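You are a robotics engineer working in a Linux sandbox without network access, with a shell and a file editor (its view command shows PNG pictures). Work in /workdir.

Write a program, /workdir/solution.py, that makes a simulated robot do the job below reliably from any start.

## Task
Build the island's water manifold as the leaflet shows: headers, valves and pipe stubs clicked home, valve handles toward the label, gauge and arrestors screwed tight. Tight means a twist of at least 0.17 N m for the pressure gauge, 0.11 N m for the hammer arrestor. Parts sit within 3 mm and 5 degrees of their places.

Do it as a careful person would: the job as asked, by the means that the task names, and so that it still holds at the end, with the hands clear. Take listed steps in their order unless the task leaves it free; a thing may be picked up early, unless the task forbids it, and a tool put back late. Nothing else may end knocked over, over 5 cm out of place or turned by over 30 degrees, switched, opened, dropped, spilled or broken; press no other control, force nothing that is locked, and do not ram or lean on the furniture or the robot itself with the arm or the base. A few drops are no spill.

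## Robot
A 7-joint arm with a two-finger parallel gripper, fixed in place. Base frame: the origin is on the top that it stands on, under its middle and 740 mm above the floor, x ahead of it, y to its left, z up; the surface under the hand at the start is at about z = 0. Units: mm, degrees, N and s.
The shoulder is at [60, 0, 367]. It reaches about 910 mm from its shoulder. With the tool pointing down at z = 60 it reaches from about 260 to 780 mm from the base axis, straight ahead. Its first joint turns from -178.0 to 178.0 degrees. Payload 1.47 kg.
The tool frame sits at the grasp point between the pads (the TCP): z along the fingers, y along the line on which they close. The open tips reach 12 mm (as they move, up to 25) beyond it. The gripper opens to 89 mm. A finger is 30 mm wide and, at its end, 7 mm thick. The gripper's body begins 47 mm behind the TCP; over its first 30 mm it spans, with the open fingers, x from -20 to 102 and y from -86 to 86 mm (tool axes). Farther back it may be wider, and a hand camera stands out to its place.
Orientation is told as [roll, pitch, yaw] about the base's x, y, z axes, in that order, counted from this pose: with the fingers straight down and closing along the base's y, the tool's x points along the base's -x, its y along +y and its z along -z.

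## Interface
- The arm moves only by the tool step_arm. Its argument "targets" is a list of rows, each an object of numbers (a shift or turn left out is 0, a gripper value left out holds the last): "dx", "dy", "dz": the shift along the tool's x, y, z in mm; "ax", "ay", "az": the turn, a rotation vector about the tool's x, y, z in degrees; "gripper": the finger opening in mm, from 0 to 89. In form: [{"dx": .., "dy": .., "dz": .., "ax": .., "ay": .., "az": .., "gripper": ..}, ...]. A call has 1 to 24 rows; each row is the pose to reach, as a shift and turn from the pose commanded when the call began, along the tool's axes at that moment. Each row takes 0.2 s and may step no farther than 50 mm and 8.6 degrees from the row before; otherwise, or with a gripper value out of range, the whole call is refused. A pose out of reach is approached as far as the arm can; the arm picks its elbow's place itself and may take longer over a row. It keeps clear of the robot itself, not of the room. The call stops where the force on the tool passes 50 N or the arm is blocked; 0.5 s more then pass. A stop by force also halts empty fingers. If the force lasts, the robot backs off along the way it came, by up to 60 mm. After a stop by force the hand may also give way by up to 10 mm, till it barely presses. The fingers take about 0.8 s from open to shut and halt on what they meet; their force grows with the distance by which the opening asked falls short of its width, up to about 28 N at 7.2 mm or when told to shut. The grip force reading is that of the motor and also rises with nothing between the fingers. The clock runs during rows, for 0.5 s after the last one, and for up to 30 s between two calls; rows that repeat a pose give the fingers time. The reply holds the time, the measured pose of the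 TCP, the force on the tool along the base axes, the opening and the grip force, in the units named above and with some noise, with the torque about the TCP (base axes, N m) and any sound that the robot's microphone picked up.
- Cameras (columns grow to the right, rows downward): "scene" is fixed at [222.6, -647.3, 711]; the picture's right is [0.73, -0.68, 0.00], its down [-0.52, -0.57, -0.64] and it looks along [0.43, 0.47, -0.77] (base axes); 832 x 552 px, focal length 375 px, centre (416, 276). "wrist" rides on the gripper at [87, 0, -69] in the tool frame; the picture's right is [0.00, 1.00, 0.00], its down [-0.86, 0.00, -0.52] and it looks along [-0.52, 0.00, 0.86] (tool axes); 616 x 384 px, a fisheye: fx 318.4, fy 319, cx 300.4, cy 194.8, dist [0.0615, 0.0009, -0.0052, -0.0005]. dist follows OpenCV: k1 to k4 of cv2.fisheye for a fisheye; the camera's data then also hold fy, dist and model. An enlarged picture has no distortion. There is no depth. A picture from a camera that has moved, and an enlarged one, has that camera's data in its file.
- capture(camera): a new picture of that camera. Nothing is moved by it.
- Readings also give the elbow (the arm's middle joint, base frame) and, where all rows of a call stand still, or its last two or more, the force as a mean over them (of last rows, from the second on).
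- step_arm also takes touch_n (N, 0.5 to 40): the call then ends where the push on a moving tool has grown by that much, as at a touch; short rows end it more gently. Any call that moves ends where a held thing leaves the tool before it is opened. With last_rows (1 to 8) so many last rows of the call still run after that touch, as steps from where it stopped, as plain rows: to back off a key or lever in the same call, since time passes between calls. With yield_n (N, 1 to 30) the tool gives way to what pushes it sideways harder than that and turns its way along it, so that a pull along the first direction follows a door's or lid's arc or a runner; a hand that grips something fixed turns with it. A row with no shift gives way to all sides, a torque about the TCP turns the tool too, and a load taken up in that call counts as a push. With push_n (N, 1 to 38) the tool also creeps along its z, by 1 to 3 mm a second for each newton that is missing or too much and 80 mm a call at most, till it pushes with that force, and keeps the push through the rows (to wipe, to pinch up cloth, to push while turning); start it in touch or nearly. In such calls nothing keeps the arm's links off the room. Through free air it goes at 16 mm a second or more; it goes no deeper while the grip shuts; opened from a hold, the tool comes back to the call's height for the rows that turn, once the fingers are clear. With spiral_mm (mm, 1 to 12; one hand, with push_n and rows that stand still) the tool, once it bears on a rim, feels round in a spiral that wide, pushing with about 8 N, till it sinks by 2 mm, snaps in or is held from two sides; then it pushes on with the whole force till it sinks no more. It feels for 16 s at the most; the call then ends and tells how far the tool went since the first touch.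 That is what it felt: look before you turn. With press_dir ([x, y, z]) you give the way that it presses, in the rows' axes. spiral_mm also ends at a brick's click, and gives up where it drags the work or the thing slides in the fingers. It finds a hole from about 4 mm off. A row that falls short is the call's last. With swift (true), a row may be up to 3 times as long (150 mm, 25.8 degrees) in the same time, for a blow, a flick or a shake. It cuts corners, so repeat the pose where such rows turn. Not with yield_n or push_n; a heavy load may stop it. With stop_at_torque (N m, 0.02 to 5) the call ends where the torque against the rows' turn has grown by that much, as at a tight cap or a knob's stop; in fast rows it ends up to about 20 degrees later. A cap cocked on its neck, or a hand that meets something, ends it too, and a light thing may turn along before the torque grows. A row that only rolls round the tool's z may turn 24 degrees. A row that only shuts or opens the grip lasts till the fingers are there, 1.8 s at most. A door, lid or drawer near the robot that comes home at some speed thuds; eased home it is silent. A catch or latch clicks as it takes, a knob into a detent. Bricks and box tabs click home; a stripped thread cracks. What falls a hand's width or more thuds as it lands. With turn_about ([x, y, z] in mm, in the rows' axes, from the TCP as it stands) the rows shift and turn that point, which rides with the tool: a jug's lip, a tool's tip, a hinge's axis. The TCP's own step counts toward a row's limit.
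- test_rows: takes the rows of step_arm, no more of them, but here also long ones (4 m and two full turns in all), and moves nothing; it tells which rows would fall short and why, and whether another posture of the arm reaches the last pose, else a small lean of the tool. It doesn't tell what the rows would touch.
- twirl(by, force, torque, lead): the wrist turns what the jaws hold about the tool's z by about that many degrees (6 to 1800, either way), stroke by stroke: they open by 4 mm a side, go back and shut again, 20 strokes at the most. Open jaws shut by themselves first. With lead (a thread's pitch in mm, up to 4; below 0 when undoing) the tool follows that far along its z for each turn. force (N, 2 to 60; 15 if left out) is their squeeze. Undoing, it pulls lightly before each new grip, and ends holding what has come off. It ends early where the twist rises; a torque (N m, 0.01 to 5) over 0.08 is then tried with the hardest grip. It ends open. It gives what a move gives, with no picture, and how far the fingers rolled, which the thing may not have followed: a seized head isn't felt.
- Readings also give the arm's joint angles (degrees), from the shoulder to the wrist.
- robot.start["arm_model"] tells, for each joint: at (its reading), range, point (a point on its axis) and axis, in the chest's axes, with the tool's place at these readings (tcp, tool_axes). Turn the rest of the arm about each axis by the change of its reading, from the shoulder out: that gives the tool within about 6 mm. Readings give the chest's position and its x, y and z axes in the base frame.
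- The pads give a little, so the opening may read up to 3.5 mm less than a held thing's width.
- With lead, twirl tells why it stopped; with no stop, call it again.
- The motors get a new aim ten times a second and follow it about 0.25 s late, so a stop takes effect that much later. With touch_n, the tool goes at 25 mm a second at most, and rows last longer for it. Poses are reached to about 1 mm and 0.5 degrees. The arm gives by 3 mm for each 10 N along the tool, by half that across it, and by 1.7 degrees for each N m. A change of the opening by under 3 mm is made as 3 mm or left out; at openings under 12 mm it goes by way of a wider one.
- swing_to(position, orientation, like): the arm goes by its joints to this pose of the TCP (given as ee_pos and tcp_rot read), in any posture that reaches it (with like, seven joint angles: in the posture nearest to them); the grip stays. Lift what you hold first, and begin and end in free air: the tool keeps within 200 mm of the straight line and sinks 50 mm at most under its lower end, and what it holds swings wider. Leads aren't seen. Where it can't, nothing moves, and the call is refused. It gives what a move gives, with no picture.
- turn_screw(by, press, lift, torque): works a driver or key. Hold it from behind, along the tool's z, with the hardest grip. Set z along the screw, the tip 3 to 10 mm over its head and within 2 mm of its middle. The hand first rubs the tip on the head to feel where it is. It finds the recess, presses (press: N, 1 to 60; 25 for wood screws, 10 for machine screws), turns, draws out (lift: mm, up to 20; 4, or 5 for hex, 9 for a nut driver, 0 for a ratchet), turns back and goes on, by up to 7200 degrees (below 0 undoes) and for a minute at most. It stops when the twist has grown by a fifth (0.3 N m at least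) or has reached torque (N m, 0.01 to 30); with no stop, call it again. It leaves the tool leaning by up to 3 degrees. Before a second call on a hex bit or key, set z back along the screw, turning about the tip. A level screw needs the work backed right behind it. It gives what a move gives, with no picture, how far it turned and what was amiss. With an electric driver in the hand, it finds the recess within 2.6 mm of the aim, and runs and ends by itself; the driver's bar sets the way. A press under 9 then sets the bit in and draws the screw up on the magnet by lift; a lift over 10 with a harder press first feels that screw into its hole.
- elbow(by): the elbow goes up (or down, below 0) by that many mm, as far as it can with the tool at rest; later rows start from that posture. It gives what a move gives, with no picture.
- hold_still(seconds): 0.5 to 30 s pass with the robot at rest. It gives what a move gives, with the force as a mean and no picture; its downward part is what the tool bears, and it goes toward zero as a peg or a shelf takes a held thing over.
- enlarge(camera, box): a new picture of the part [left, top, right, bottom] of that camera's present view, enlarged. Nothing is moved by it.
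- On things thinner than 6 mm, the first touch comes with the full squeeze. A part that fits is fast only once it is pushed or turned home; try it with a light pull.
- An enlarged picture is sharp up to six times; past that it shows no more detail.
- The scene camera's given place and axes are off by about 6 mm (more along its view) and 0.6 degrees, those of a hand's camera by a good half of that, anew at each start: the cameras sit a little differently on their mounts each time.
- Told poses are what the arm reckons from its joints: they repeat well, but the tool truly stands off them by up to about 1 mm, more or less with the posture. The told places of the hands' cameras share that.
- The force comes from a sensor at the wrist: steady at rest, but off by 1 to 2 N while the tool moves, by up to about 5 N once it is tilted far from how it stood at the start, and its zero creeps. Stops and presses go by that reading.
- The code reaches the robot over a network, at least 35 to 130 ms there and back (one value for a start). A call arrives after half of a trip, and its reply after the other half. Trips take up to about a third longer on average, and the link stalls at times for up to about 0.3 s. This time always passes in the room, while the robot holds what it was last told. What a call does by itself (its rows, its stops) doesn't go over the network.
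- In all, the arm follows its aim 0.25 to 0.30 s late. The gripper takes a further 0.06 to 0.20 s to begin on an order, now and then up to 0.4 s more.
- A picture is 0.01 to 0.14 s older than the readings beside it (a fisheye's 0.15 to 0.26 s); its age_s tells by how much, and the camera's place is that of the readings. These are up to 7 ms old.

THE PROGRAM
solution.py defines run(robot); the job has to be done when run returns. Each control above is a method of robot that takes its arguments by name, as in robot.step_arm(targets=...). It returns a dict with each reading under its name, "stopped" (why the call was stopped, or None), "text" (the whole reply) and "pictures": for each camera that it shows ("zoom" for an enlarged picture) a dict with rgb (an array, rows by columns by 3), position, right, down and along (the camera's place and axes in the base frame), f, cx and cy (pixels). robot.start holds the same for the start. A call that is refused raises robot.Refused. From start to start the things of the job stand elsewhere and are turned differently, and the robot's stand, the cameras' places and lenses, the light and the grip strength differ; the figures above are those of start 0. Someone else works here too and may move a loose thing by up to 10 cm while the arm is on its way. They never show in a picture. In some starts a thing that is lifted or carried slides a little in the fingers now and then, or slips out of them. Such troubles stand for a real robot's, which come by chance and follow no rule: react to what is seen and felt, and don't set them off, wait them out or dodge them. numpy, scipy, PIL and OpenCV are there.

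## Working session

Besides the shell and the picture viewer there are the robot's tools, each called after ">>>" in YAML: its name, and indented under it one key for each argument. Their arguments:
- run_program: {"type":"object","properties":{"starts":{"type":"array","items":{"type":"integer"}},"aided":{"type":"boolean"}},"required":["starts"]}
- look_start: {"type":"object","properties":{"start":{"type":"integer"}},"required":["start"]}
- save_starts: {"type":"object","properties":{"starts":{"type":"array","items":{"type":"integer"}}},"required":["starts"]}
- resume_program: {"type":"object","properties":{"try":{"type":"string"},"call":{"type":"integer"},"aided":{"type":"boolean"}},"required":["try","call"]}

Start 0 reads:
t: 0.0
ee_pos: [367.7, 135.1, 354.7]
tcp_rot: [0.0, 0.0, 0.0]
force: [0.0, 0.0, 0.0]
torque: [0.0, 0.0, 0.0]
width: 88.7
gripper_force: 0.1
joint angles: [62.2, -32.9, -32.0, 137.6, -17.6, 72.0, -139.8]
elbow: [28.1, -120.9, 637.1]
chest position: [-0.2, 0.0, 366.9]
chest axes: [[1.0, -0.0002, 0.0], [0.0002, 1.0, 0.0], [0.0, 0.0, 1.0]]
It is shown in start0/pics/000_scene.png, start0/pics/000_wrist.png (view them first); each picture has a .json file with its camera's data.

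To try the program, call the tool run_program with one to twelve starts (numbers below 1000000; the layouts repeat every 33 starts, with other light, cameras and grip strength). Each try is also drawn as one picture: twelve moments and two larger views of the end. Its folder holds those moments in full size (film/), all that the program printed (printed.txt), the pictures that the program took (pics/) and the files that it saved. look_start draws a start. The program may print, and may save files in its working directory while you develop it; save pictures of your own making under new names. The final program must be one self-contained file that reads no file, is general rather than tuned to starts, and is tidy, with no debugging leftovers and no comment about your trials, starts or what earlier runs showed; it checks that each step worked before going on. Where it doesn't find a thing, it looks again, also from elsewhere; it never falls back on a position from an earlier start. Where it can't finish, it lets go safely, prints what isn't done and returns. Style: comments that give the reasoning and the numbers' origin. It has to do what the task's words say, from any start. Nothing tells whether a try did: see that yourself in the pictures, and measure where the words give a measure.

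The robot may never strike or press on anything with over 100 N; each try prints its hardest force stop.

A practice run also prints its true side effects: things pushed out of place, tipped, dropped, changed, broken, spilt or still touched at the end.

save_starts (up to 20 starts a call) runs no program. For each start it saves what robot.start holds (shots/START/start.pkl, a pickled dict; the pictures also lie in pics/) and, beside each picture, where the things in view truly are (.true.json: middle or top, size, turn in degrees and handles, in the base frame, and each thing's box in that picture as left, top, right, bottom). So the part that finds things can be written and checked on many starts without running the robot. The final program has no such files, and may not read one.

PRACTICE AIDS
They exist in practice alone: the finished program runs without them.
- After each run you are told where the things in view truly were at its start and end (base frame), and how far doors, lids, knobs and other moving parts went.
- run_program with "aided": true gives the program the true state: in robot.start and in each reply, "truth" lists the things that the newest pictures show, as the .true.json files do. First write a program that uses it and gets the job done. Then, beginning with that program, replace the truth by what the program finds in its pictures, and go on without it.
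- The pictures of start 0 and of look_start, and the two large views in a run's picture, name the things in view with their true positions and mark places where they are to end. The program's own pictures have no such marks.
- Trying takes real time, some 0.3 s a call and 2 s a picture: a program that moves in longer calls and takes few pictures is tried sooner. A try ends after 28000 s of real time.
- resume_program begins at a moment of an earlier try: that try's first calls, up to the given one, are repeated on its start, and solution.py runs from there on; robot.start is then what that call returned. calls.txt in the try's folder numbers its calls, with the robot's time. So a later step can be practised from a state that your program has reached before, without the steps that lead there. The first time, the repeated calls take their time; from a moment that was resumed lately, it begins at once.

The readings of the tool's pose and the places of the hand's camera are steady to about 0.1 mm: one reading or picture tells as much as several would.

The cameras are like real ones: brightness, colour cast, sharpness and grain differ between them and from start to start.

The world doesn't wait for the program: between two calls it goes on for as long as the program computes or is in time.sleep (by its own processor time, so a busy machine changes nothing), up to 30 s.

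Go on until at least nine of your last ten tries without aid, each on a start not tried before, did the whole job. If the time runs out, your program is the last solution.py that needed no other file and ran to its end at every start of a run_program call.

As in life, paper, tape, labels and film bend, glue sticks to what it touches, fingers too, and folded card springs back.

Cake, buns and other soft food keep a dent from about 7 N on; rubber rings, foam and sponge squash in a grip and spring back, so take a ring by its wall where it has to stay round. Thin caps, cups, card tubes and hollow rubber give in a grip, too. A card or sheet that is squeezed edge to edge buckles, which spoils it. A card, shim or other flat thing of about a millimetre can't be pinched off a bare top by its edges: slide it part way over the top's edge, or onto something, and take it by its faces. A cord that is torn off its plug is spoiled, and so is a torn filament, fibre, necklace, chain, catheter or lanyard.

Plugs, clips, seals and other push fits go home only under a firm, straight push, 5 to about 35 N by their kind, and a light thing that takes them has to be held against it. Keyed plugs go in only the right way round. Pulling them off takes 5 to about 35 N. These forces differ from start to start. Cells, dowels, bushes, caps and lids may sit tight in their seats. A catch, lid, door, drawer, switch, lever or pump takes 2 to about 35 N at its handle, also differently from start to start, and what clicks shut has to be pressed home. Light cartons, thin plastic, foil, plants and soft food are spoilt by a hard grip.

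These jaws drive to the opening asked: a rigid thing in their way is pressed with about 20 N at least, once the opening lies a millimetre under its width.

```bash
cd /workdir && ls -laR . | head -50 && cat start0/pics/*.json; nproc; free -g; python3 -V; python3 -c "import cv2, scipy, numpy; print(cv2.__version__, scipy.__version__, numpy.__version__)"
```

```text
.:
total 16
drwxr-xr-x  4 agent agent 4096 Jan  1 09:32 .
drwxr-xr-x 22 root  root  4096 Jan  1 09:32 ..
drwxr-xr-x  2 agent agent 4096 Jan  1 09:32 pics
drwxr-xr-x  3 agent agent 4096 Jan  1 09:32 start0

./pics:
total 8
drwxr-xr-x 2 agent agent 4096 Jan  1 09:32 .
drwxr-xr-x 4 agent agent 4096 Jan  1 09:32 ..

./start0:
total 12
drwxr-xr-x 3 agent agent 4096 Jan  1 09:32 .
drwxr-xr-x 4 agent agent 4096 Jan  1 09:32 ..
drwxr-xr-x 2 agent agent 4096 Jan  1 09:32 pics

./start0/pics:
total 1016
drwxr-xr-x 2 agent agent   4096 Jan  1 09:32 .
drwxr-xr-x 3 agent agent   4096 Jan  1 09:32 ..
-rw-r--r-- 1 agent agent    196 Jan  1  1970 000_scene.json
-rw-r--r-- 1 agent agent 676490 Jan  1  1970 000_scene.png
-rw-r--r-- 1 agent agent    268 Jan  1  1970 000_wrist.json
-rw-r--r-- 1 agent agent 340932 Jan  1  1970 000_wrist.png
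{"position": [222.6, -647.3, 711.0], "right": [0.7345, -0.6787, 0.0], "down": [-0.5223, -0.5652, -0.6385], "along": [0.4333, 0.4689, -0.7696], "f": 374.9, "cx": 416.0, "cy": 276.0, "age_s": 0.041}{"position": [280.9, 134.0, 424.2], "right": [0.0002, 1.0, 0.0012], "down": [0.8562, -0.0007, 0.5166], "along": [0.5166, 0.001, -0.8562], "f": 318.4, "cx": 300.4, "cy": 194.8, "fy": 319.0, "dist": [0.0615, 0.0009, -0.0052, -0.0005], "model": "fisheye", "age_s": 0.217}2
               total        used        free      shared  buff/cache   available
Mem:               3           0           3           0           0           3
Swap:              0           0           0
Python 3.13.15
4.12.0 1.16.1 2.3.5
```

View /workdir/start0/pics/000_scene.png

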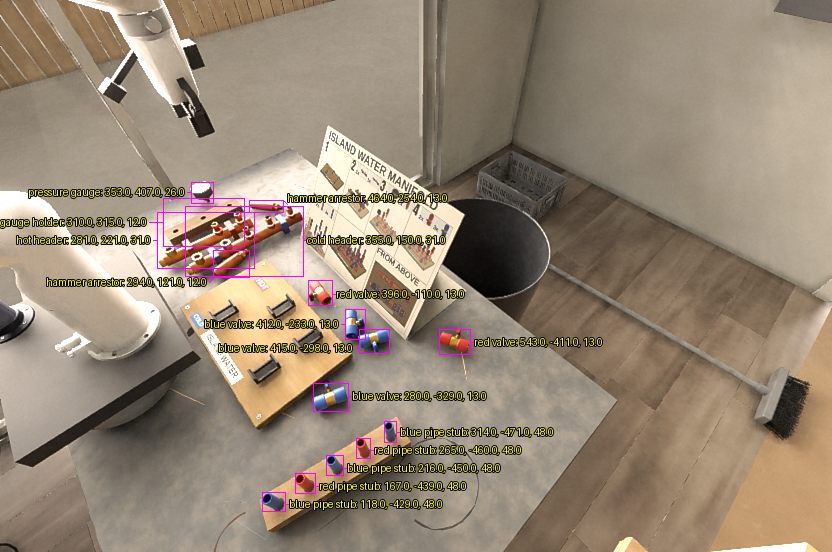

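View /workdir/start0/pics/000_wrist.png

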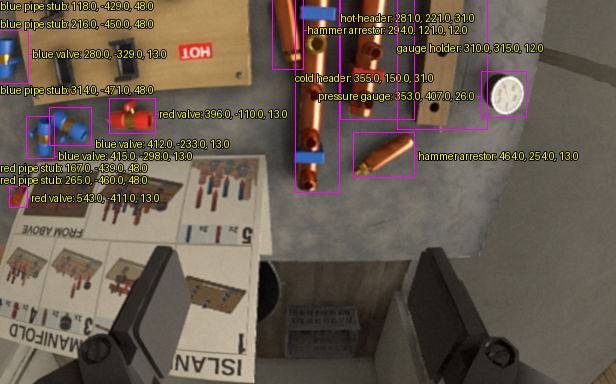

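>>> save_starts:
  starts: [0,1,2,3,4,5,6,7,8,9,10,11,12,13,14,15,16,17,18,19]

```text
shots/0: start.pkl, pics/000_scene.true.json, pics/000_wrist.true.json
shots/1: start.pkl, pics/000_scene.true.json, pics/000_wrist.true.json
shots/2: start.pkl, pics/000_scene.true.json, pics/000_wrist.true.json
shots/3: start.pkl, pics/000_scene.true.json, pics/000_wrist.true.json
shots/4: start.pkl, pics/000_scene.true.json, pics/000_wrist.true.json
shots/5: start.pkl, pics/000_scene.true.json, pics/000_wrist.true.json
shots/6: start.pkl, pics/000_scene.true.json, pics/000_wrist.true.json
shots/7: start.pkl, pics/000_scene.true.json, pics/000_wrist.true.json
shots/8: start.pkl, pics/000_scene.true.json, pics/000_wrist.true.json
shots/9: start.pkl, pics/000_scene.true.json, pics/000_wrist.true.json
shots/10: start.pkl, pics/000_scene.true.json, pics/000_wrist.true.json
shots/11: start.pkl, pics/000_scene.true.json, pics/000_wrist.true.json
shots/12: start.pkl, pics/000_scene.true.json, pics/000_wrist.true.json
shots/13: start.pkl, pics/000_scene.true.json, pics/000_wrist.true.json
shots/14: start.pkl, pics/000_scene.true.json, pics/000_wrist.true.json
shots/15: start.pkl, pics/000_scene.true.json, pics/000_wrist.true.json
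shots/16: start.pkl, pics/000_scene.true.json, pics/000_wrist.true.json
shots/17: start.pkl, pics/000_scene.true.json, pics/000_wrist.true.json
shots/18: start.pkl, pics/000_scene.true.json, pics/000_wrist.true.json
shots/19: start.pkl, pics/000_scene.true.json, pics/000_wrist.true.json
```

>>> look_start:
  start: 1

```text
t: 0.0
ee_pos: [486.6, 13.6, 289.8]
tcp_rot: [0.0, 0.0, -0.1]
force: [0.0, 0.0, 0.0]
torque: [0.0, 0.0, 0.0]
width: 88.9
gripper_force: 0.0
joint angles: [-89.1, 41.2, 103.2, 126.6, -42.8, 70.8, -144.8]
elbow: [114.1, -183.1, 594.9]
chest position: [-0.1, -0.0, 367.1]
chest axes: [[1.0, -0.0002, 0.0], [0.0002, 1.0, 0.0], [0.0, 0.0, 1.0]]
pictures: runs/002_start1/pics/000_scene.png, runs/002_start1/pics/000_wrist.png
```

```bash
cd /workdir && ls shots/0 shots/0/pics runs/*; cat shots/0/pics/000_scene.true.json; echo; python3 -c "
import pickle
d=pickle.load(open('shots/0/start.pkl','rb'))
for k,v in d.items():
    if k=='pictures':
        for c,p in v.items(): print(c,{a:(b if a!='rgb' else b.shape) for a,b in p.items()})
    else: print(k,repr(v))
"
```

```text
runs/002_start1:
pics

shots/0:
pics
start.pkl

shots/0/pics:
000_scene.json
000_scene.png
000_scene.true.json
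000_wrist.json
000_wrist.png
000_wrist.true.json
{"time_s": 0.0, "things": [{"name": "cold header", "centre": [355.0, 150.0, 31.0], "size": [308.0, 40.0, 62.0], "yaw": -2.0, "tilt": 0, "foot_top_z": [0.0, 62.0], "box": [185, 206, 303, 276]}, {"name": "hot header", "centre": [281.0, 221.0, 31.0], "size": [236.0, 40.0, 62.0], "yaw": -4.0, "tilt": 0, "foot_top_z": [0.0, 62.0], "box": [157, 212, 254, 268]}, {"name": "hammer arrestor", "centre": [294.0, 121.0, 12.0], "size": [25.0, 25.0, 98.0], "yaw": -80.0, "tilt": 90, "foot_top_z": [-6.0, 30.0], "box": [213, 250, 249, 277]}, {"name": "hammer arrestor", "centre": [464.0, 254.0, 13.0], "size": [25.0, 25.0, 98.0], "yaw": -53.0, "tilt": 90, "foot_top_z": [0.0, 25.0], "box": [249, 200, 283, 212]}, {"name": "pressure gauge", "centre": [353.0, 407.0, 26.0], "size": [50.0, 50.0, 51.0], "yaw": -11.0, "tilt": 0, "foot_top_z": [0.0, 51.0], "box": [191, 182, 213, 203]}, {"name": "blue valve", "centre": [415.0, -298.0, 13.0], "size": [28.0, 40.0, 60.0], "yaw": 64.0, "tilt": 90, "foot_top_z": [-2.0, 29.0], "box": [359, 329, 389, 353]}, {"name": "blue valve", "centre": [280.0, -329.0, 13.0], "size": [28.0, 40.0, 60.0], "yaw": -110.0, "tilt": 90, "foot_top_z": [-2.0, 29.0], "box": [313, 383, 348, 411]}, {"name": "blue valve", "centre": [412.0, -233.0, 13.0], "size": [28.0, 40.0, 60.0], "yaw": 144.0, "tilt": 90, "foot_top_z": [-2.0, 29.0], "box": [345, 309, 365, 339]}, {"name": "red valve", "centre": [543.0, -411.0, 13.0], "size": [28.0, 40.0, 60.0], "yaw": -157.0, "tilt": 90, "foot_top_z": [-2.0, 29.0], "box": [439, 329, 470, 354]}, {"name": "red valve", "centre": [396.0, -110.0, 13.0], "size": [28.0, 40.0, 60.0], "yaw": -5.0, "tilt": 90, "foot_top_z": [-2.0, 29.0], "box": [308, 280, 332, 305]}, {"name": "blue pipe stub", "centre": [118.0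, -429.0, 48.0], "size": [16.0, 16.0, 80.0], "yaw": -102.0, "tilt": 0, "foot_top_z": [8.0, 88.0], "box": [262, 492, 285, 511]}, {"name": "blue pipe stub", "centre": [216.0, -450.0, 48.0], "size": [16.0, 16.0, 80.0], "yaw": -102.0, "tilt": 0, "foot_top_z": [8.0, 88.0], "box": [326, 455, 343, 475]}, {"name": "blue pipe stub", "centre": [314.0, -471.0, 48.0], "size": [16.0, 16.0, 80.0], "yaw": -102.0, "tilt": 0, "foot_top_z": [8.0, 88.0], "box": [384, 421, 396, 442]}, {"name": "red pipe stub", "centre": [167.0, -439.0, 48.0], "size": [16.0, 16.0, 80.0], "yaw": -102.0, "tilt": 0, "foot_top_z": [8.0, 88.0], "box": [295, 473, 315, 493]}, {"name": "red pipe stub", "centre": [265.0, -460.0, 48.0], "size": [16.0, 16.0, 80.0], "yaw": -102.0, "tilt": 0, "foot_top_z": [8.0, 88.0], "box": [356, 438, 370, 458]}, {"name": "gauge holder", "centre": [310.0, 315.0, 12.0], "size": [44.0, 200.0, 24.0], "yaw": -90.0, "tilt": 0, "foot_top_z": [0.0, 24.0], "box": [163, 198, 244, 246]}]}
stopped None
text 't: 0.0\nee_pos: [367.7, 135.1, 354.7]\ntcp_rot: [0.0, 0.0, 0.0]\nforce: [0.0, 0.0, 0.0]\ntorque: [0.0, 0.0, 0.0]\nwidth: 88.7\ngripper_force: 0.1\njoint angles: [62.2, -32.9, -32.0, 137.6, -17.6, 72.0, -139.8]\nelbow: [28.1, -120.9, 637.1]\nchest position: [-0.2, 0.0, 366.9]\nchest axes: [[1.0, -0.0002, 0.0], [0.0002, 1.0, 0.0], [0.0, 0.0, 1.0]]'
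t 0.0
ee_pos [367.7, 135.1, 354.7]
tcp_rot [0.0, 0.0, 0.0]
force [0.0, 0.0, 0.0]
torque [0.0, 0.0, 0.0]
width 88.7
gripper_force 0.1
joint angles [62.2, -32.9, -32.0, 137.6, -17.6, 72.0, -139.8]
elbow [28.1, -120.9, 637.1]
chest position [-0.2, 0.0, 366.9]
chest axes [[1.0, -0.0002, 0.0], [0.0002, 1.0, 0.0], [0.0, 0.0, 1.0]]
scene {'position': array([ 222.6, -647.3,  711. ]), 'right': array([ 0.7345, -0.6787,  0.    ]), 'down': array([-0.5223, -0.5652, -0.6385]), 'along': array([ 0.4333,  0.4689, -0.7696]), 'f': 374.9, 'cx': 416.0, 'cy': 276.0, 'age_s': 0.041, 'rgb': (552, 832, 3)}
wrist {'position': array([280.9, 134. , 424.2]), 'right': array([2.0e-04, 1.0e+00, 1.2e-03]), 'down': array([ 8.562e-01, -7.000e-04,  5.166e-01]), 'along': array([ 0.5166,  0.001 , -0.8562]), 'f': 318.4, 'cx': 300.4, 'cy': 194.8, 'fy': 319.0, 'dist': array([ 0.0615,  0.0009, -0.0052, -0.0005]), 'model': 'fisheye', 'age_s': 0.217, 'rgb': (384, 616, 3)}
arm_model {'at': [62.24, -32.9, -32.04, 137.57, -17.63, 71.98, -139.84], 'range': [[-175.0, 175.0], [-116.0, 118.0], [-175.0, 175.0], [-3.0, 181.0], [-175.0, 175.0], [-95.0, 178.0], [-175.0, 175.0]], 'point': [[60.0, 0.0, 0.0], [60.0, 0.0, 0.0], [-14.1, -140.8, 246.0], [27.9, -120.7, 270.2], [309.5, 86.0, 234.6], [309.5, 86.0, 234.6], [367.7, 135.0, 137.6]], 'axis': [[0.0, 0.0, 1.0], [-0.8849, 0.4658, 0.0], [-0.253, -0.4807, 0.8396], [-0.5427, 0.789, 0.2882], [0.7271, 0.613, -0.3091], [-0.6446, 0.7646, 0.0001], [0.0002, 0.0003, -1.0]], 'slides': [False, False, False, False, False, False, False], 'tcp': [367.7, 135.0, -12.2], 'tool_axes': [[-1.0, 0.0006, -0.0002], [0.0006, 1.0, 0.0003], [0.0002, 0.0003, -1.0]]}
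```

View /workdir/runs/002_start1/pics/000_scene.png

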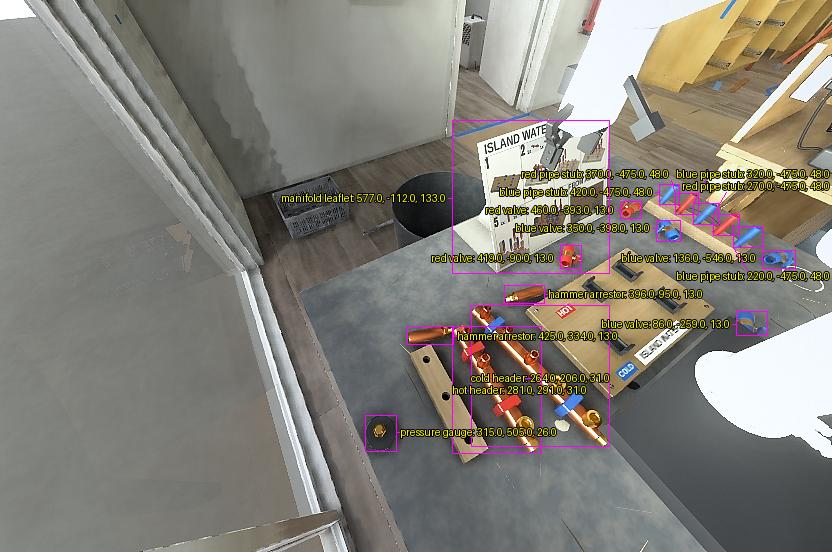

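View /workdir/runs/002_start1/pics/000_wrist.png

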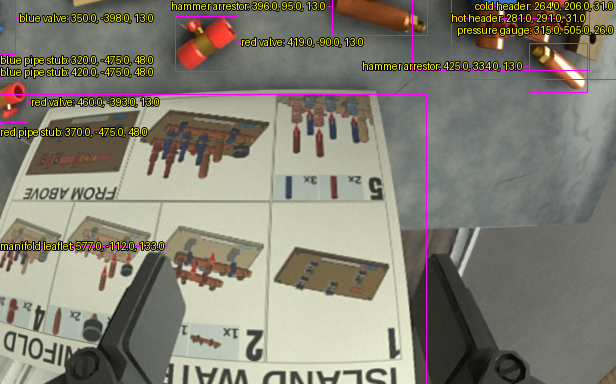

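```bash
cd /workdir && mkdir -p dev && cat > dev/mont.py <<'E'
import sys
from PIL import Image, ImageDraw
def montage(files, out, cols=2, scale=1.0, labels=None):
    ims=[Image.open(f).convert('RGB') if isinstance(f,str) else Image.fromarray(f) for f in files]
    ims=[i.resize((int(i.width*scale),int(i.height*scale)),Image.LANCZOS) for i in ims]
    w=max(i.width for i in ims);h=max(i.height for i in ims)
    rows=(len(ims)+cols-1)//cols
    M=Image.new('RGB',(w*cols,h*rows))
    for k,i in enumerate(ims):
        ImageDraw.Draw(i).text((4,4),labels[k] if labels else (files[k][-40:] if isinstance(files[k],str) else str(k)),fill=(0,255,0))
        M.paste(i,((k%cols)*w,(k//cols)*h))
    M.save(out)
if __name__=='__main__':
    montage(sys.argv[4:],sys.argv[1],int(sys.argv[2]),float(sys.argv[3]))
E
python3 dev/mont.py /tmp/a.png 2 1 shots/{2,3,4,5,6,7}/pics/000_scene.png
python3 dev/mont.py /tmp/b.png 2 1 shots/{8,9,10,11,12,13}/pics/000_scene.png
python3 - <<'E'
import json,pickle
for s in range(20):
    th={}
    d=pickle.load(open(f'shots/{s}/start.pkl','rb'))
    print('==',s,d['ee_pos'],d['tcp_rot'],d['chest position'],d['pictures']['scene']['position'],d['pictures']['scene']['f'])
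    for c in('scene','wrist'):
        for t in json.load(open(f'shots/{s}/pics/000_{c}.true.json'))['things']:
            th[(t['name'],tuple(t['centre']))]=t
    if s<8:
      for k,t in sorted(th.items()):
        print('  ',t['name'],t['centre'],t['size'],t['yaw'],t['tilt'],t['foot_top_z'],{a:b for a,b in t.items() if a not in('name','centre','size','yaw','tilt','foot_top_z','box')})
E
```

```text
== 0 [367.7, 135.1, 354.7] [0.0, 0.0, 0.0] [-0.2, 0.0, 366.9] [ 222.6 -647.3  711. ] 374.9
   blue pipe stub [118.0, -429.0, 48.0] [16.0, 16.0, 80.0] -102.0 0 [8.0, 88.0] {}
   blue pipe stub [216.0, -450.0, 48.0] [16.0, 16.0, 80.0] -102.0 0 [8.0, 88.0] {}
   blue pipe stub [314.0, -471.0, 48.0] [16.0, 16.0, 80.0] -102.0 0 [8.0, 88.0] {}
   blue valve [280.0, -329.0, 13.0] [28.0, 40.0, 60.0] -110.0 90 [-2.0, 29.0] {}
   blue valve [412.0, -233.0, 13.0] [28.0, 40.0, 60.0] 144.0 90 [-2.0, 29.0] {}
   blue valve [415.0, -298.0, 13.0] [28.0, 40.0, 60.0] 64.0 90 [-2.0, 29.0] {}
   cold header [355.0, 150.0, 31.0] [308.0, 40.0, 62.0] -2.0 0 [0.0, 62.0] {}
   gauge holder [310.0, 315.0, 12.0] [44.0, 200.0, 24.0] -90.0 0 [0.0, 24.0] {}
   hammer arrestor [294.0, 121.0, 12.0] [25.0, 25.0, 98.0] -80.0 90 [-6.0, 30.0] {}
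   hammer arrestor [464.0, 254.0, 13.0] [25.0, 25.0, 98.0] -53.0 90 [0.0, 25.0] {}
   hot header [281.0, 221.0, 31.0] [236.0, 40.0, 62.0] -4.0 0 [0.0, 62.0] {}
   pressure gauge [353.0, 407.0, 26.0] [50.0, 50.0, 51.0] -11.0 0 [0.0, 51.0] {}
   red pipe stub [167.0, -439.0, 48.0] [16.0, 16.0, 80.0] -102.0 0 [8.0, 88.0] {}
   red pipe stub [265.0, -460.0, 48.0] [16.0, 16.0, 80.0] -102.0 0 [8.0, 88.0] {}
   red valve [396.0, -110.0, 13.0] [28.0, 40.0, 60.0] -5.0 90 [-2.0, 29.0] {}
   red valve [543.0, -411.0, 13.0] [28.0, 40.0, 60.0] -157.0 90 [-2.0, 29.0] {}
== 1 [486.6, 13.6, 289.8] [0.0, 0.0, -0.1] [-0.1, -0.0, 367.1] [223.1 498.1 550.9] 282.5
   blue pipe stub [220.0, -475.0, 48.0] [16.0, 16.0, 80.0] -90.0 0 [8.0, 88.0] {}
   blue pipe stub [320.0, -475.0, 48.0] [16.0, 16.0, 80.0] -90.0 0 [8.0, 88.0] {}
   blue pipe stub [420.0, -475.0, 48.0] [16.0, 16.0, 80.0] -90.0 0 [8.0, 88.0] {}
   blue valve [86.0, -259.0, 13.0] [28.0, 40.0, 60.0] 20.0 90 [-2.0, 29.0] {}
   blue valve [136.0, -546.0, 13.0] [28.0, 40.0, 60.0] -15.0 90 [-2.0, 29.0] {}
   blue valve [350.0, -398.0, 13.0] [28.0, 40.0, 60.0] -126.0 90 [-2.0, 29.0] {}
   cold header [264.0, 206.0, 31.0] [308.0, 40.0, 62.0] 5.0 0 [0.0, 62.0] {}
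   hammer arrestor [396.0, 95.0, 13.0] [25.0, 25.0, 98.0] 77.0 90 [0.0, 25.0] {}
   hammer arrestor [425.0, 334.0, 13.0] [25.0, 25.0, 98.0] -109.0 90 [0.0, 25.0] {}
   hot header [281.0, 291.0, 31.0] [236.0, 40.0, 62.0] -5.0 0 [0.0, 62.0] {}
   manifold leaflet [577.0, -112.0, 133.0] [420.0, 193.0, 265.0] -90.0 0 [0.0, 265.0] {}
   pressure gauge [315.0, 505.0, 26.0] [50.0, 50.0, 51.0] -64.0 180 [0.0, 51.0] {}
   red pipe stub [270.0, -475.0, 48.0] [16.0, 16.0, 80.0] -90.0 0 [8.0, 88.0] {}
   red pipe stub [370.0, -475.0, 48.0] [16.0, 16.0, 80.0] -90.0 0 [8.0, 88.0] {}
   red valve [419.0, -90.0, 13.0] [28.0, 40.0, 60.0] 31.0 90 [-2.0, 29.0] {}
   red valve [460.0, -393.0, 13.0] [28.0, 40.0, 60.0] -175.0 90 [-2.0, 29.0] {}
== 2 [458.9, -57.5, 354.9] [-0.1, 0.1, -0.1] [-0.0, -0.0, 366.9] [ 397.6 -645.9  552.2] 349.7
   blue pipe stub [244.0, -367.0, 48.0] [16.0, 16.0, 80.0] -95.0 0 [8.0, 88.0] {}
   blue pipe stub [343.0, -376.0, 48.0] [16.0, 16.0, 80.0] -95.0 0 [8.0, 88.0] {}
   blue pipe stub [443.0, -385.0, 48.0] [16.0, 16.0, 80.0] -95.0 0 [8.0, 88.0] {}
   blue valve [55.0, -231.0, 13.0] [28.0, 40.0, 60.0] -93.0 90 [-2.0, 29.0] {}
   blue valve [250.0, -210.0, 13.0] [28.0, 40.0, 60.0] -168.0 90 [-2.0, 29.0] {}
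   blue valve [417.0, -168.0, 13.0] [28.0, 40.0, 60.0] 42.0 90 [-2.0, 29.0] {}
   cold header [258.0, 241.0, 31.0] [308.0, 40.0, 62.0] 0.0 0 [0.0, 62.0] {}
   hammer arrestor [404.0, 282.0, 13.0] [25.0, 25.0, 98.0] -141.0 90 [-4.0, 29.0] {}
   hammer arrestor [469.0, 514.0, 13.0] [25.0, 25.0, 98.0] -95.0 90 [0.0, 25.0] {}
   hot header [201.0, 374.0, 31.0] [236.0, 40.0, 62.0] 14.0 0 [0.0, 62.0] {}
   manifold leaflet [576.0, 22.0, 133.0] [420.0, 193.0, 265.0] -90.0 0 [0.0, 265.0] {}
   pressure gauge [250.0, 549.0, 26.0] [50.0, 50.0, 51.0] 127.0 0 [0.0, 51.0] {}
   red pipe stub [294.0, -371.0, 48.0] [16.0, 16.0, 80.0] -95.0 0 [8.0, 88.0] {}
   red pipe stub [393.0, -381.0, 48.0] [16.0, 16.0, 80.0] -95.0 0 [8.0, 88.0] {}
   red valve [94.0, -323.0, 13.0] [28.0, 40.0, 60.0] 120.0 90 [-2.0, 29.0] {}
   red valve [423.0, -53.0, 13.0] [28.0, 40.0, 60.0] 1.0 90 [-2.0, 29.0] {}
== 3 [115.9, -440.6, 334.8] [0.0, 0.0, 0.0] [0.1, 0.0, 367.0] [396.6 497.5 711.5] 293.2
   blue pipe stub [220.0, -625.0, 48.0] [16.0, 16.0, 80.0] -90.0 0 [8.0, 88.0] {}
   blue pipe stub [320.0, -625.0, 48.0] [16.0, 16.0, 80.0] -90.0 0 [8.0, 88.0] {}
   blue pipe stub [420.0, -625.0, 48.0] [16.0, 16.0, 80.0] -90.0 0 [8.0, 88.0] {}
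   blue valve [85.0, -573.0, 13.0] [28.0, 40.0, 60.0] -40.0 90 [-2.0, 29.0] {}
   blue valve [103.0, -473.0, 13.0] [28.0, 40.0, 60.0] 141.0 90 [-2.0, 29.0] {}
   blue valve [407.0, -719.0, 13.0] [28.0, 40.0, 60.0] -94.0 90 [-2.0, 29.0] {}
   cold header [292.0, 40.0, 31.0] [308.0, 40.0, 62.0] -5.0 0 [0.0, 62.0] {}
   hammer arrestor [153.0, 270.0, 13.0] [25.0, 25.0, 98.0] 146.0 90 [0.0, 25.0] {}
   hammer arrestor [451.0, 80.0, 12.0] [25.0, 25.0, 98.0] -178.0 90 [-3.0, 27.0] {}
   hot header [294.0, 130.0, 31.0] [236.0, 40.0, 62.0] 7.0 0 [0.0, 62.0] {}
   pipe holder [320.0, -625.0, 15.0] [50.0, 250.0, 30.0] -90.0 0 [0.0, 30.0] {}
   pressure gauge [411.0, 277.0, 26.0] [50.0, 50.0, 51.0] -62.0 0 [0.0, 51.0] {}
   red pipe stub [270.0, -625.0, 48.0] [16.0, 16.0, 80.0] -90.0 0 [8.0, 88.0] {}
   red pipe stub [370.0, -625.0, 48.0] [16.0, 16.0, 80.0] -90.0 0 [8.0, 88.0] {}
   red valve [336.0, -460.0, 13.0] [28.0, 40.0, 60.0] -152.0 90 [-2.0, 29.0] {}
   red valve [493.0, -538.0, 13.0] [28.0, 40.0, 60.0] 18.0 90 [-2.0, 29.0] {}
== 4 [459.1, 60.4, 292.2] [0.0, 0.0, -0.1] [0.0, 0.2, 366.9] [220.  496.1 551.1] 380.3
   blue pipe stub [114.0, -624.0, 48.0] [16.0, 16.0, 80.0] -78.0 0 [8.0, 88.0] {}
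   blue pipe stub [212.0, -604.0, 48.0] [16.0, 16.0, 80.0] -78.0 0 [8.0, 88.0] {}
   blue pipe stub [310.0, -584.0, 48.0] [16.0, 16.0, 80.0] -78.0 0 [8.0, 88.0] {}
   blue valve [333.0, -376.0, 13.0] [28.0, 40.0, 60.0] -149.0 90 [-2.0, 29.0] {}
   blue valve [391.0, -506.0, 13.0] [28.0, 40.0, 60.0] -82.0 90 [-2.0, 29.0] {}
   cold header [389.0, 77.0, 31.0] [308.0, 40.0, 62.0] -1.0 0 [0.0, 62.0] {}
   gauge holder [310.0, 265.0, 12.0] [44.0, 200.0, 24.0] -90.0 0 [0.0, 24.0] {}
   hammer arrestor [264.0, 342.0, 13.0] [25.0, 25.0, 98.0] -61.0 90 [-2.0, 27.0] {}
   hammer arrestor [487.0, 171.0, 13.0] [25.0, 25.0, 98.0] -98.0 90 [0.0, 25.0] {}
   hot header [222.0, 165.0, 31.0] [236.0, 40.0, 62.0] 5.0 0 [0.0, 62.0] {}
   manifold leaflet [574.0, -170.0, 133.0] [420.0, 193.0, 265.0] -90.0 0 [0.0, 265.0] {}
   pressure gauge [331.0, 328.0, 26.0] [50.0, 50.0, 51.0] 63.0 0 [0.0, 51.0] {}
   red pipe stub [163.0, -614.0, 48.0] [16.0, 16.0, 80.0] -78.0 0 [8.0, 88.0] {}
   red pipe stub [261.0, -594.0, 48.0] [16.0, 16.0, 80.0] -78.0 0 [8.0, 88.0] {}
   red valve [422.0, -323.0, 13.0] [28.0, 40.0, 60.0] -75.0 90 [-2.0, 29.0] {}
   red valve [526.0, -565.0, 13.0] [28.0, 40.0, 60.0] 101.0 90 [-2.0, 29.0] {}
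== 5 [282.8, -403.3, 253.4] [0.0, 0.0, 0.0] [0.0, -0.0, 367.1] [399.  496.6 710.9] 341.4
   blue pipe stub [313.0, -423.0, 48.0] [16.0, 16.0, 80.0] -56.0 0 [8.0, 88.0] {}
   blue pipe stub [396.0, -367.0, 48.0] [16.0, 16.0, 80.0] -56.0 0 [8.0, 88.0] {}
   blue pipe stub [479.0, -310.0, 48.0] [16.0, 16.0, 80.0] -56.0 0 [8.0, 88.0] {}
   blue valve [100.0, -476.0, 13.0] [28.0, 40.0, 60.0] -53.0 90 [-2.0, 29.0] {}
   blue valve [116.0, -285.0, 13.0] [28.0, 40.0, 60.0] -100.0 90 [-2.0, 29.0] {}
   blue valve [409.0, 48.0, 13.0] [28.0, 40.0, 60.0] -127.0 90 [-2.0, 29.0] {}
   cold header [372.0, 212.0, 31.0] [308.0, 40.0, 62.0] 2.0 0 [0.0, 62.0] {}
   hammer arrestor [242.0, 144.0, 12.0] [25.0, 25.0, 98.0] 80.0 90 [-3.0, 27.0] {}
   hammer arrestor [468.0, 389.0, 13.0] [25.0, 25.0, 98.0] -144.0 90 [-5.0, 30.0] {}
   hot header [232.0, 285.0, 31.0] [236.0, 40.0, 62.0] 2.0 0 [0.0, 62.0] {}
   pipe holder [396.0, -367.0, 15.0] [50.0, 250.0, 30.0] -56.0 0 [0.0, 30.0] {}
   pressure gauge [196.0, 452.0, 26.0] [50.0, 50.0, 51.0] -16.0 0 [0.0, 51.0] {}
   red pipe stub [355.0, -395.0, 48.0] [16.0, 16.0, 80.0] -56.0 0 [8.0, 88.0] {}
   red pipe stub [437.0, -338.0, 48.0] [16.0, 16.0, 80.0] -56.0 0 [8.0, 88.0] {}
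   red valve [261.0, -554.0, 13.0] [28.0, 40.0, 60.0] 26.0 90 [-2.0, 29.0] {}
   red valve [400.0, -80.0, 13.0] [28.0, 40.0, 60.0] -71.0 90 [-2.0, 29.0] {}
== 6 [493.3, -151.4, 279.5] [0.0, -0.1, 0.0] [0.0, 0.1, 366.9] [219.  496.8 710.8] 322.0
   blue pipe stub [172.0, -590.0, 48.0] [16.0, 16.0, 80.0] -105.0 0 [8.0, 88.0] {}
   blue pipe stub [269.0, -616.0, 48.0] [16.0, 16.0, 80.0] -105.0 0 [8.0, 88.0] {}
   blue pipe stub [365.0, -641.0, 48.0] [16.0, 16.0, 80.0] -105.0 0 [8.0, 88.0] {}
   blue valve [292.0, -386.0, 13.0] [28.0, 40.0, 60.0] 108.0 90 [-2.0, 29.0] {}
   blue valve [376.0, -511.0, 13.0] [28.0, 40.0, 60.0] -65.0 90 [-2.0, 29.0] {}
   blue valve [565.0, -417.0, 13.0] [28.0, 40.0, 60.0] -164.0 90 [-2.0, 29.0] {}
   cold header [275.0, 101.0, 31.0] [308.0, 40.0, 62.0] 6.0 0 [0.0, 62.0] {}
   hammer arrestor [386.0, -25.0, 13.0] [25.0, 25.0, 98.0] 170.0 90 [-5.0, 30.0] {}
   hammer arrestor [466.0, 271.0, 13.0] [25.0, 25.0, 98.0] -62.0 90 [0.0, 25.0] {}
   hot header [271.0, 197.0, 31.0] [236.0, 40.0, 62.0] 0.0 0 [0.0, 62.0] {}
   manifold leaflet [549.0, -56.0, 133.0] [420.0, 193.0, 265.0] -89.0 0 [0.0, 265.0] {}
   pressure gauge [147.0, 307.0, 26.0] [50.0, 50.0, 51.0] 33.0 0 [0.0, 51.0] {}
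   red pipe stub [220.0, -603.0, 48.0] [16.0, 16.0, 80.0] -105.0 0 [8.0, 88.0] {}
   red pipe stub [317.0, -628.0, 48.0] [16.0, 16.0, 80.0] -105.0 0 [8.0, 88.0] {}
   red valve [426.0, -326.0, 13.0] [28.0, 40.0, 60.0] 110.0 90 [-2.0, 29.0] {}
   red valve [508.0, -544.0, 13.0] [28.0, 40.0, 60.0] -52.0 90 [-2.0, 29.0] {}
== 7 [386.0, 261.4, 277.4] [0.0, 0.0, 0.0] [0.1, -0.1, 367.0] [398.3 646.6 551.7] 331.3
   blue pipe stub [632.0, -236.0, 48.0] [16.0, 16.0, 80.0] -32.0 0 [8.0, 88.0] {}
   blue pipe stub [685.0, -151.0, 48.0] [16.0, 16.0, 80.0] -32.0 0 [8.0, 88.0] {}
   blue pipe stub [738.0, -66.0, 48.0] [16.0, 16.0, 80.0] -32.0 0 [8.0, 88.0] {}
   blue valve [398.0, -285.0, 13.0] [28.0, 40.0, 60.0] -63.0 90 [-2.0, 29.0] {}
   blue valve [462.0, 105.0, 13.0] [28.0, 40.0, 60.0] 23.0 90 [-2.0, 29.0] {}
   blue valve [574.0, 39.0, 13.0] [28.0, 40.0, 60.0] -57.0 90 [-2.0, 29.0] {}
   cold header [140.0, 290.0, 31.0] [308.0, 40.0, 62.0] 47.0 0 [0.0, 62.0] {}
   hammer arrestor [16.0, 487.0, 13.0] [25.0, 25.0, 98.0] -7.0 90 [-5.0, 30.0] {}
   hammer arrestor [83.0, 544.0, 13.0] [25.0, 25.0, 98.0] -151.0 90 [0.0, 25.0] {}
   hot header [80.0, 354.0, 20.0] [236.0, 40.0, 62.0] -136.0 90 [0.0, 40.0] {}
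   manifold leaflet [527.0, 292.0, 133.0] [420.0, 193.0, 265.0] -45.0 0 [0.0, 265.0] {}
   pressure gauge [259.0, 284.0, 26.0] [50.0, 50.0, 51.0] 120.0 0 [0.0, 51.0] {}
   red pipe stub [658.0, -193.0, 48.0] [16.0, 16.0, 80.0] -32.0 0 [8.0, 88.0] {}
   red pipe stub [711.0, -108.0, 48.0] [16.0, 16.0, 80.0] -32.0 0 [8.0, 88.0] {}
   red valve [279.0, -104.0, 15.0] [28.0, 40.0, 60.0] 51.0 90 [-5.0, 34.0] {}
   red valve [664.0, -32.0, 13.0] [28.0, 40.0, 60.0] -40.0 90 [-2.0, 29.0] {}
== 8 [218.3, -453.2, 340.7] [0.0, 0.0, -0.1] [0.0, -0.1, 366.9] [399.1 495.8 551.6] 313.6
== 9 [384.3, -198.7, 301.9] [-0.1, 0.0, -0.1] [0.3, 0.1, 367.0] [ 217.6 -645.8  547.8] 290.4
== 10 [177.8, -445.9, 286.8] [0.0, 0.0, 0.0] [-0.1, -0.2, 367.0] [401.9 496.7 711.1] 278.8
== 11 [387.7, -18.2, 352.1] [-0.1, 0.0, -0.1] [0.0, -0.1, 367.1] [ 219.5 -647.4  710.4] 280.8
== 12 [461.9, 29.9, 318.3] [0.0, 0.0, 0.0] [-0.0, -0.3, 366.9] [ 398.6 -647.7  550.3] 278.8
== 13 [447.5, -164.6, 342.3] [0.0, 0.0, 0.0] [0.0, 0.0, 367.0] [397.7 493.8 707.1] 379.4
== 14 [344.9, -398.8, 334.7] [0.0, 0.0, 0.0] [0.1, -0.0, 367.0] [221.2 496.2 551.3] 279.8
== 15 [252.9, -257.3, 333.1] [0.0, 0.0, 0.0] [-0.1, 0.1, 367.1] [222.5 496.4 551.7] 283.7
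== 16 [385.9, 244.7, 253.8] [0.0, 0.0, 0.0] [0.1, -0.0, 366.9] [ 221.1 -646.   551.4] 366.7
== 17 [235.8, -420.1, 323.3] [0.0, 0.0, 0.0] [0.1, 0.1, 366.9] [ 399.6 -646.9  550.6] 344.5
== 18 [518.7, 125.7, 256.4] [-0.1, 0.0, 0.1] [0.1, 0.1, 367.0] [ 397.7 -497.9  710.6] 306.0
== 19 [168.3, -326.4, 353.9] [0.0, 0.0, 0.0] [0.0, -0.1, 366.7] [398.7 495.7 551.8] 338.7
```

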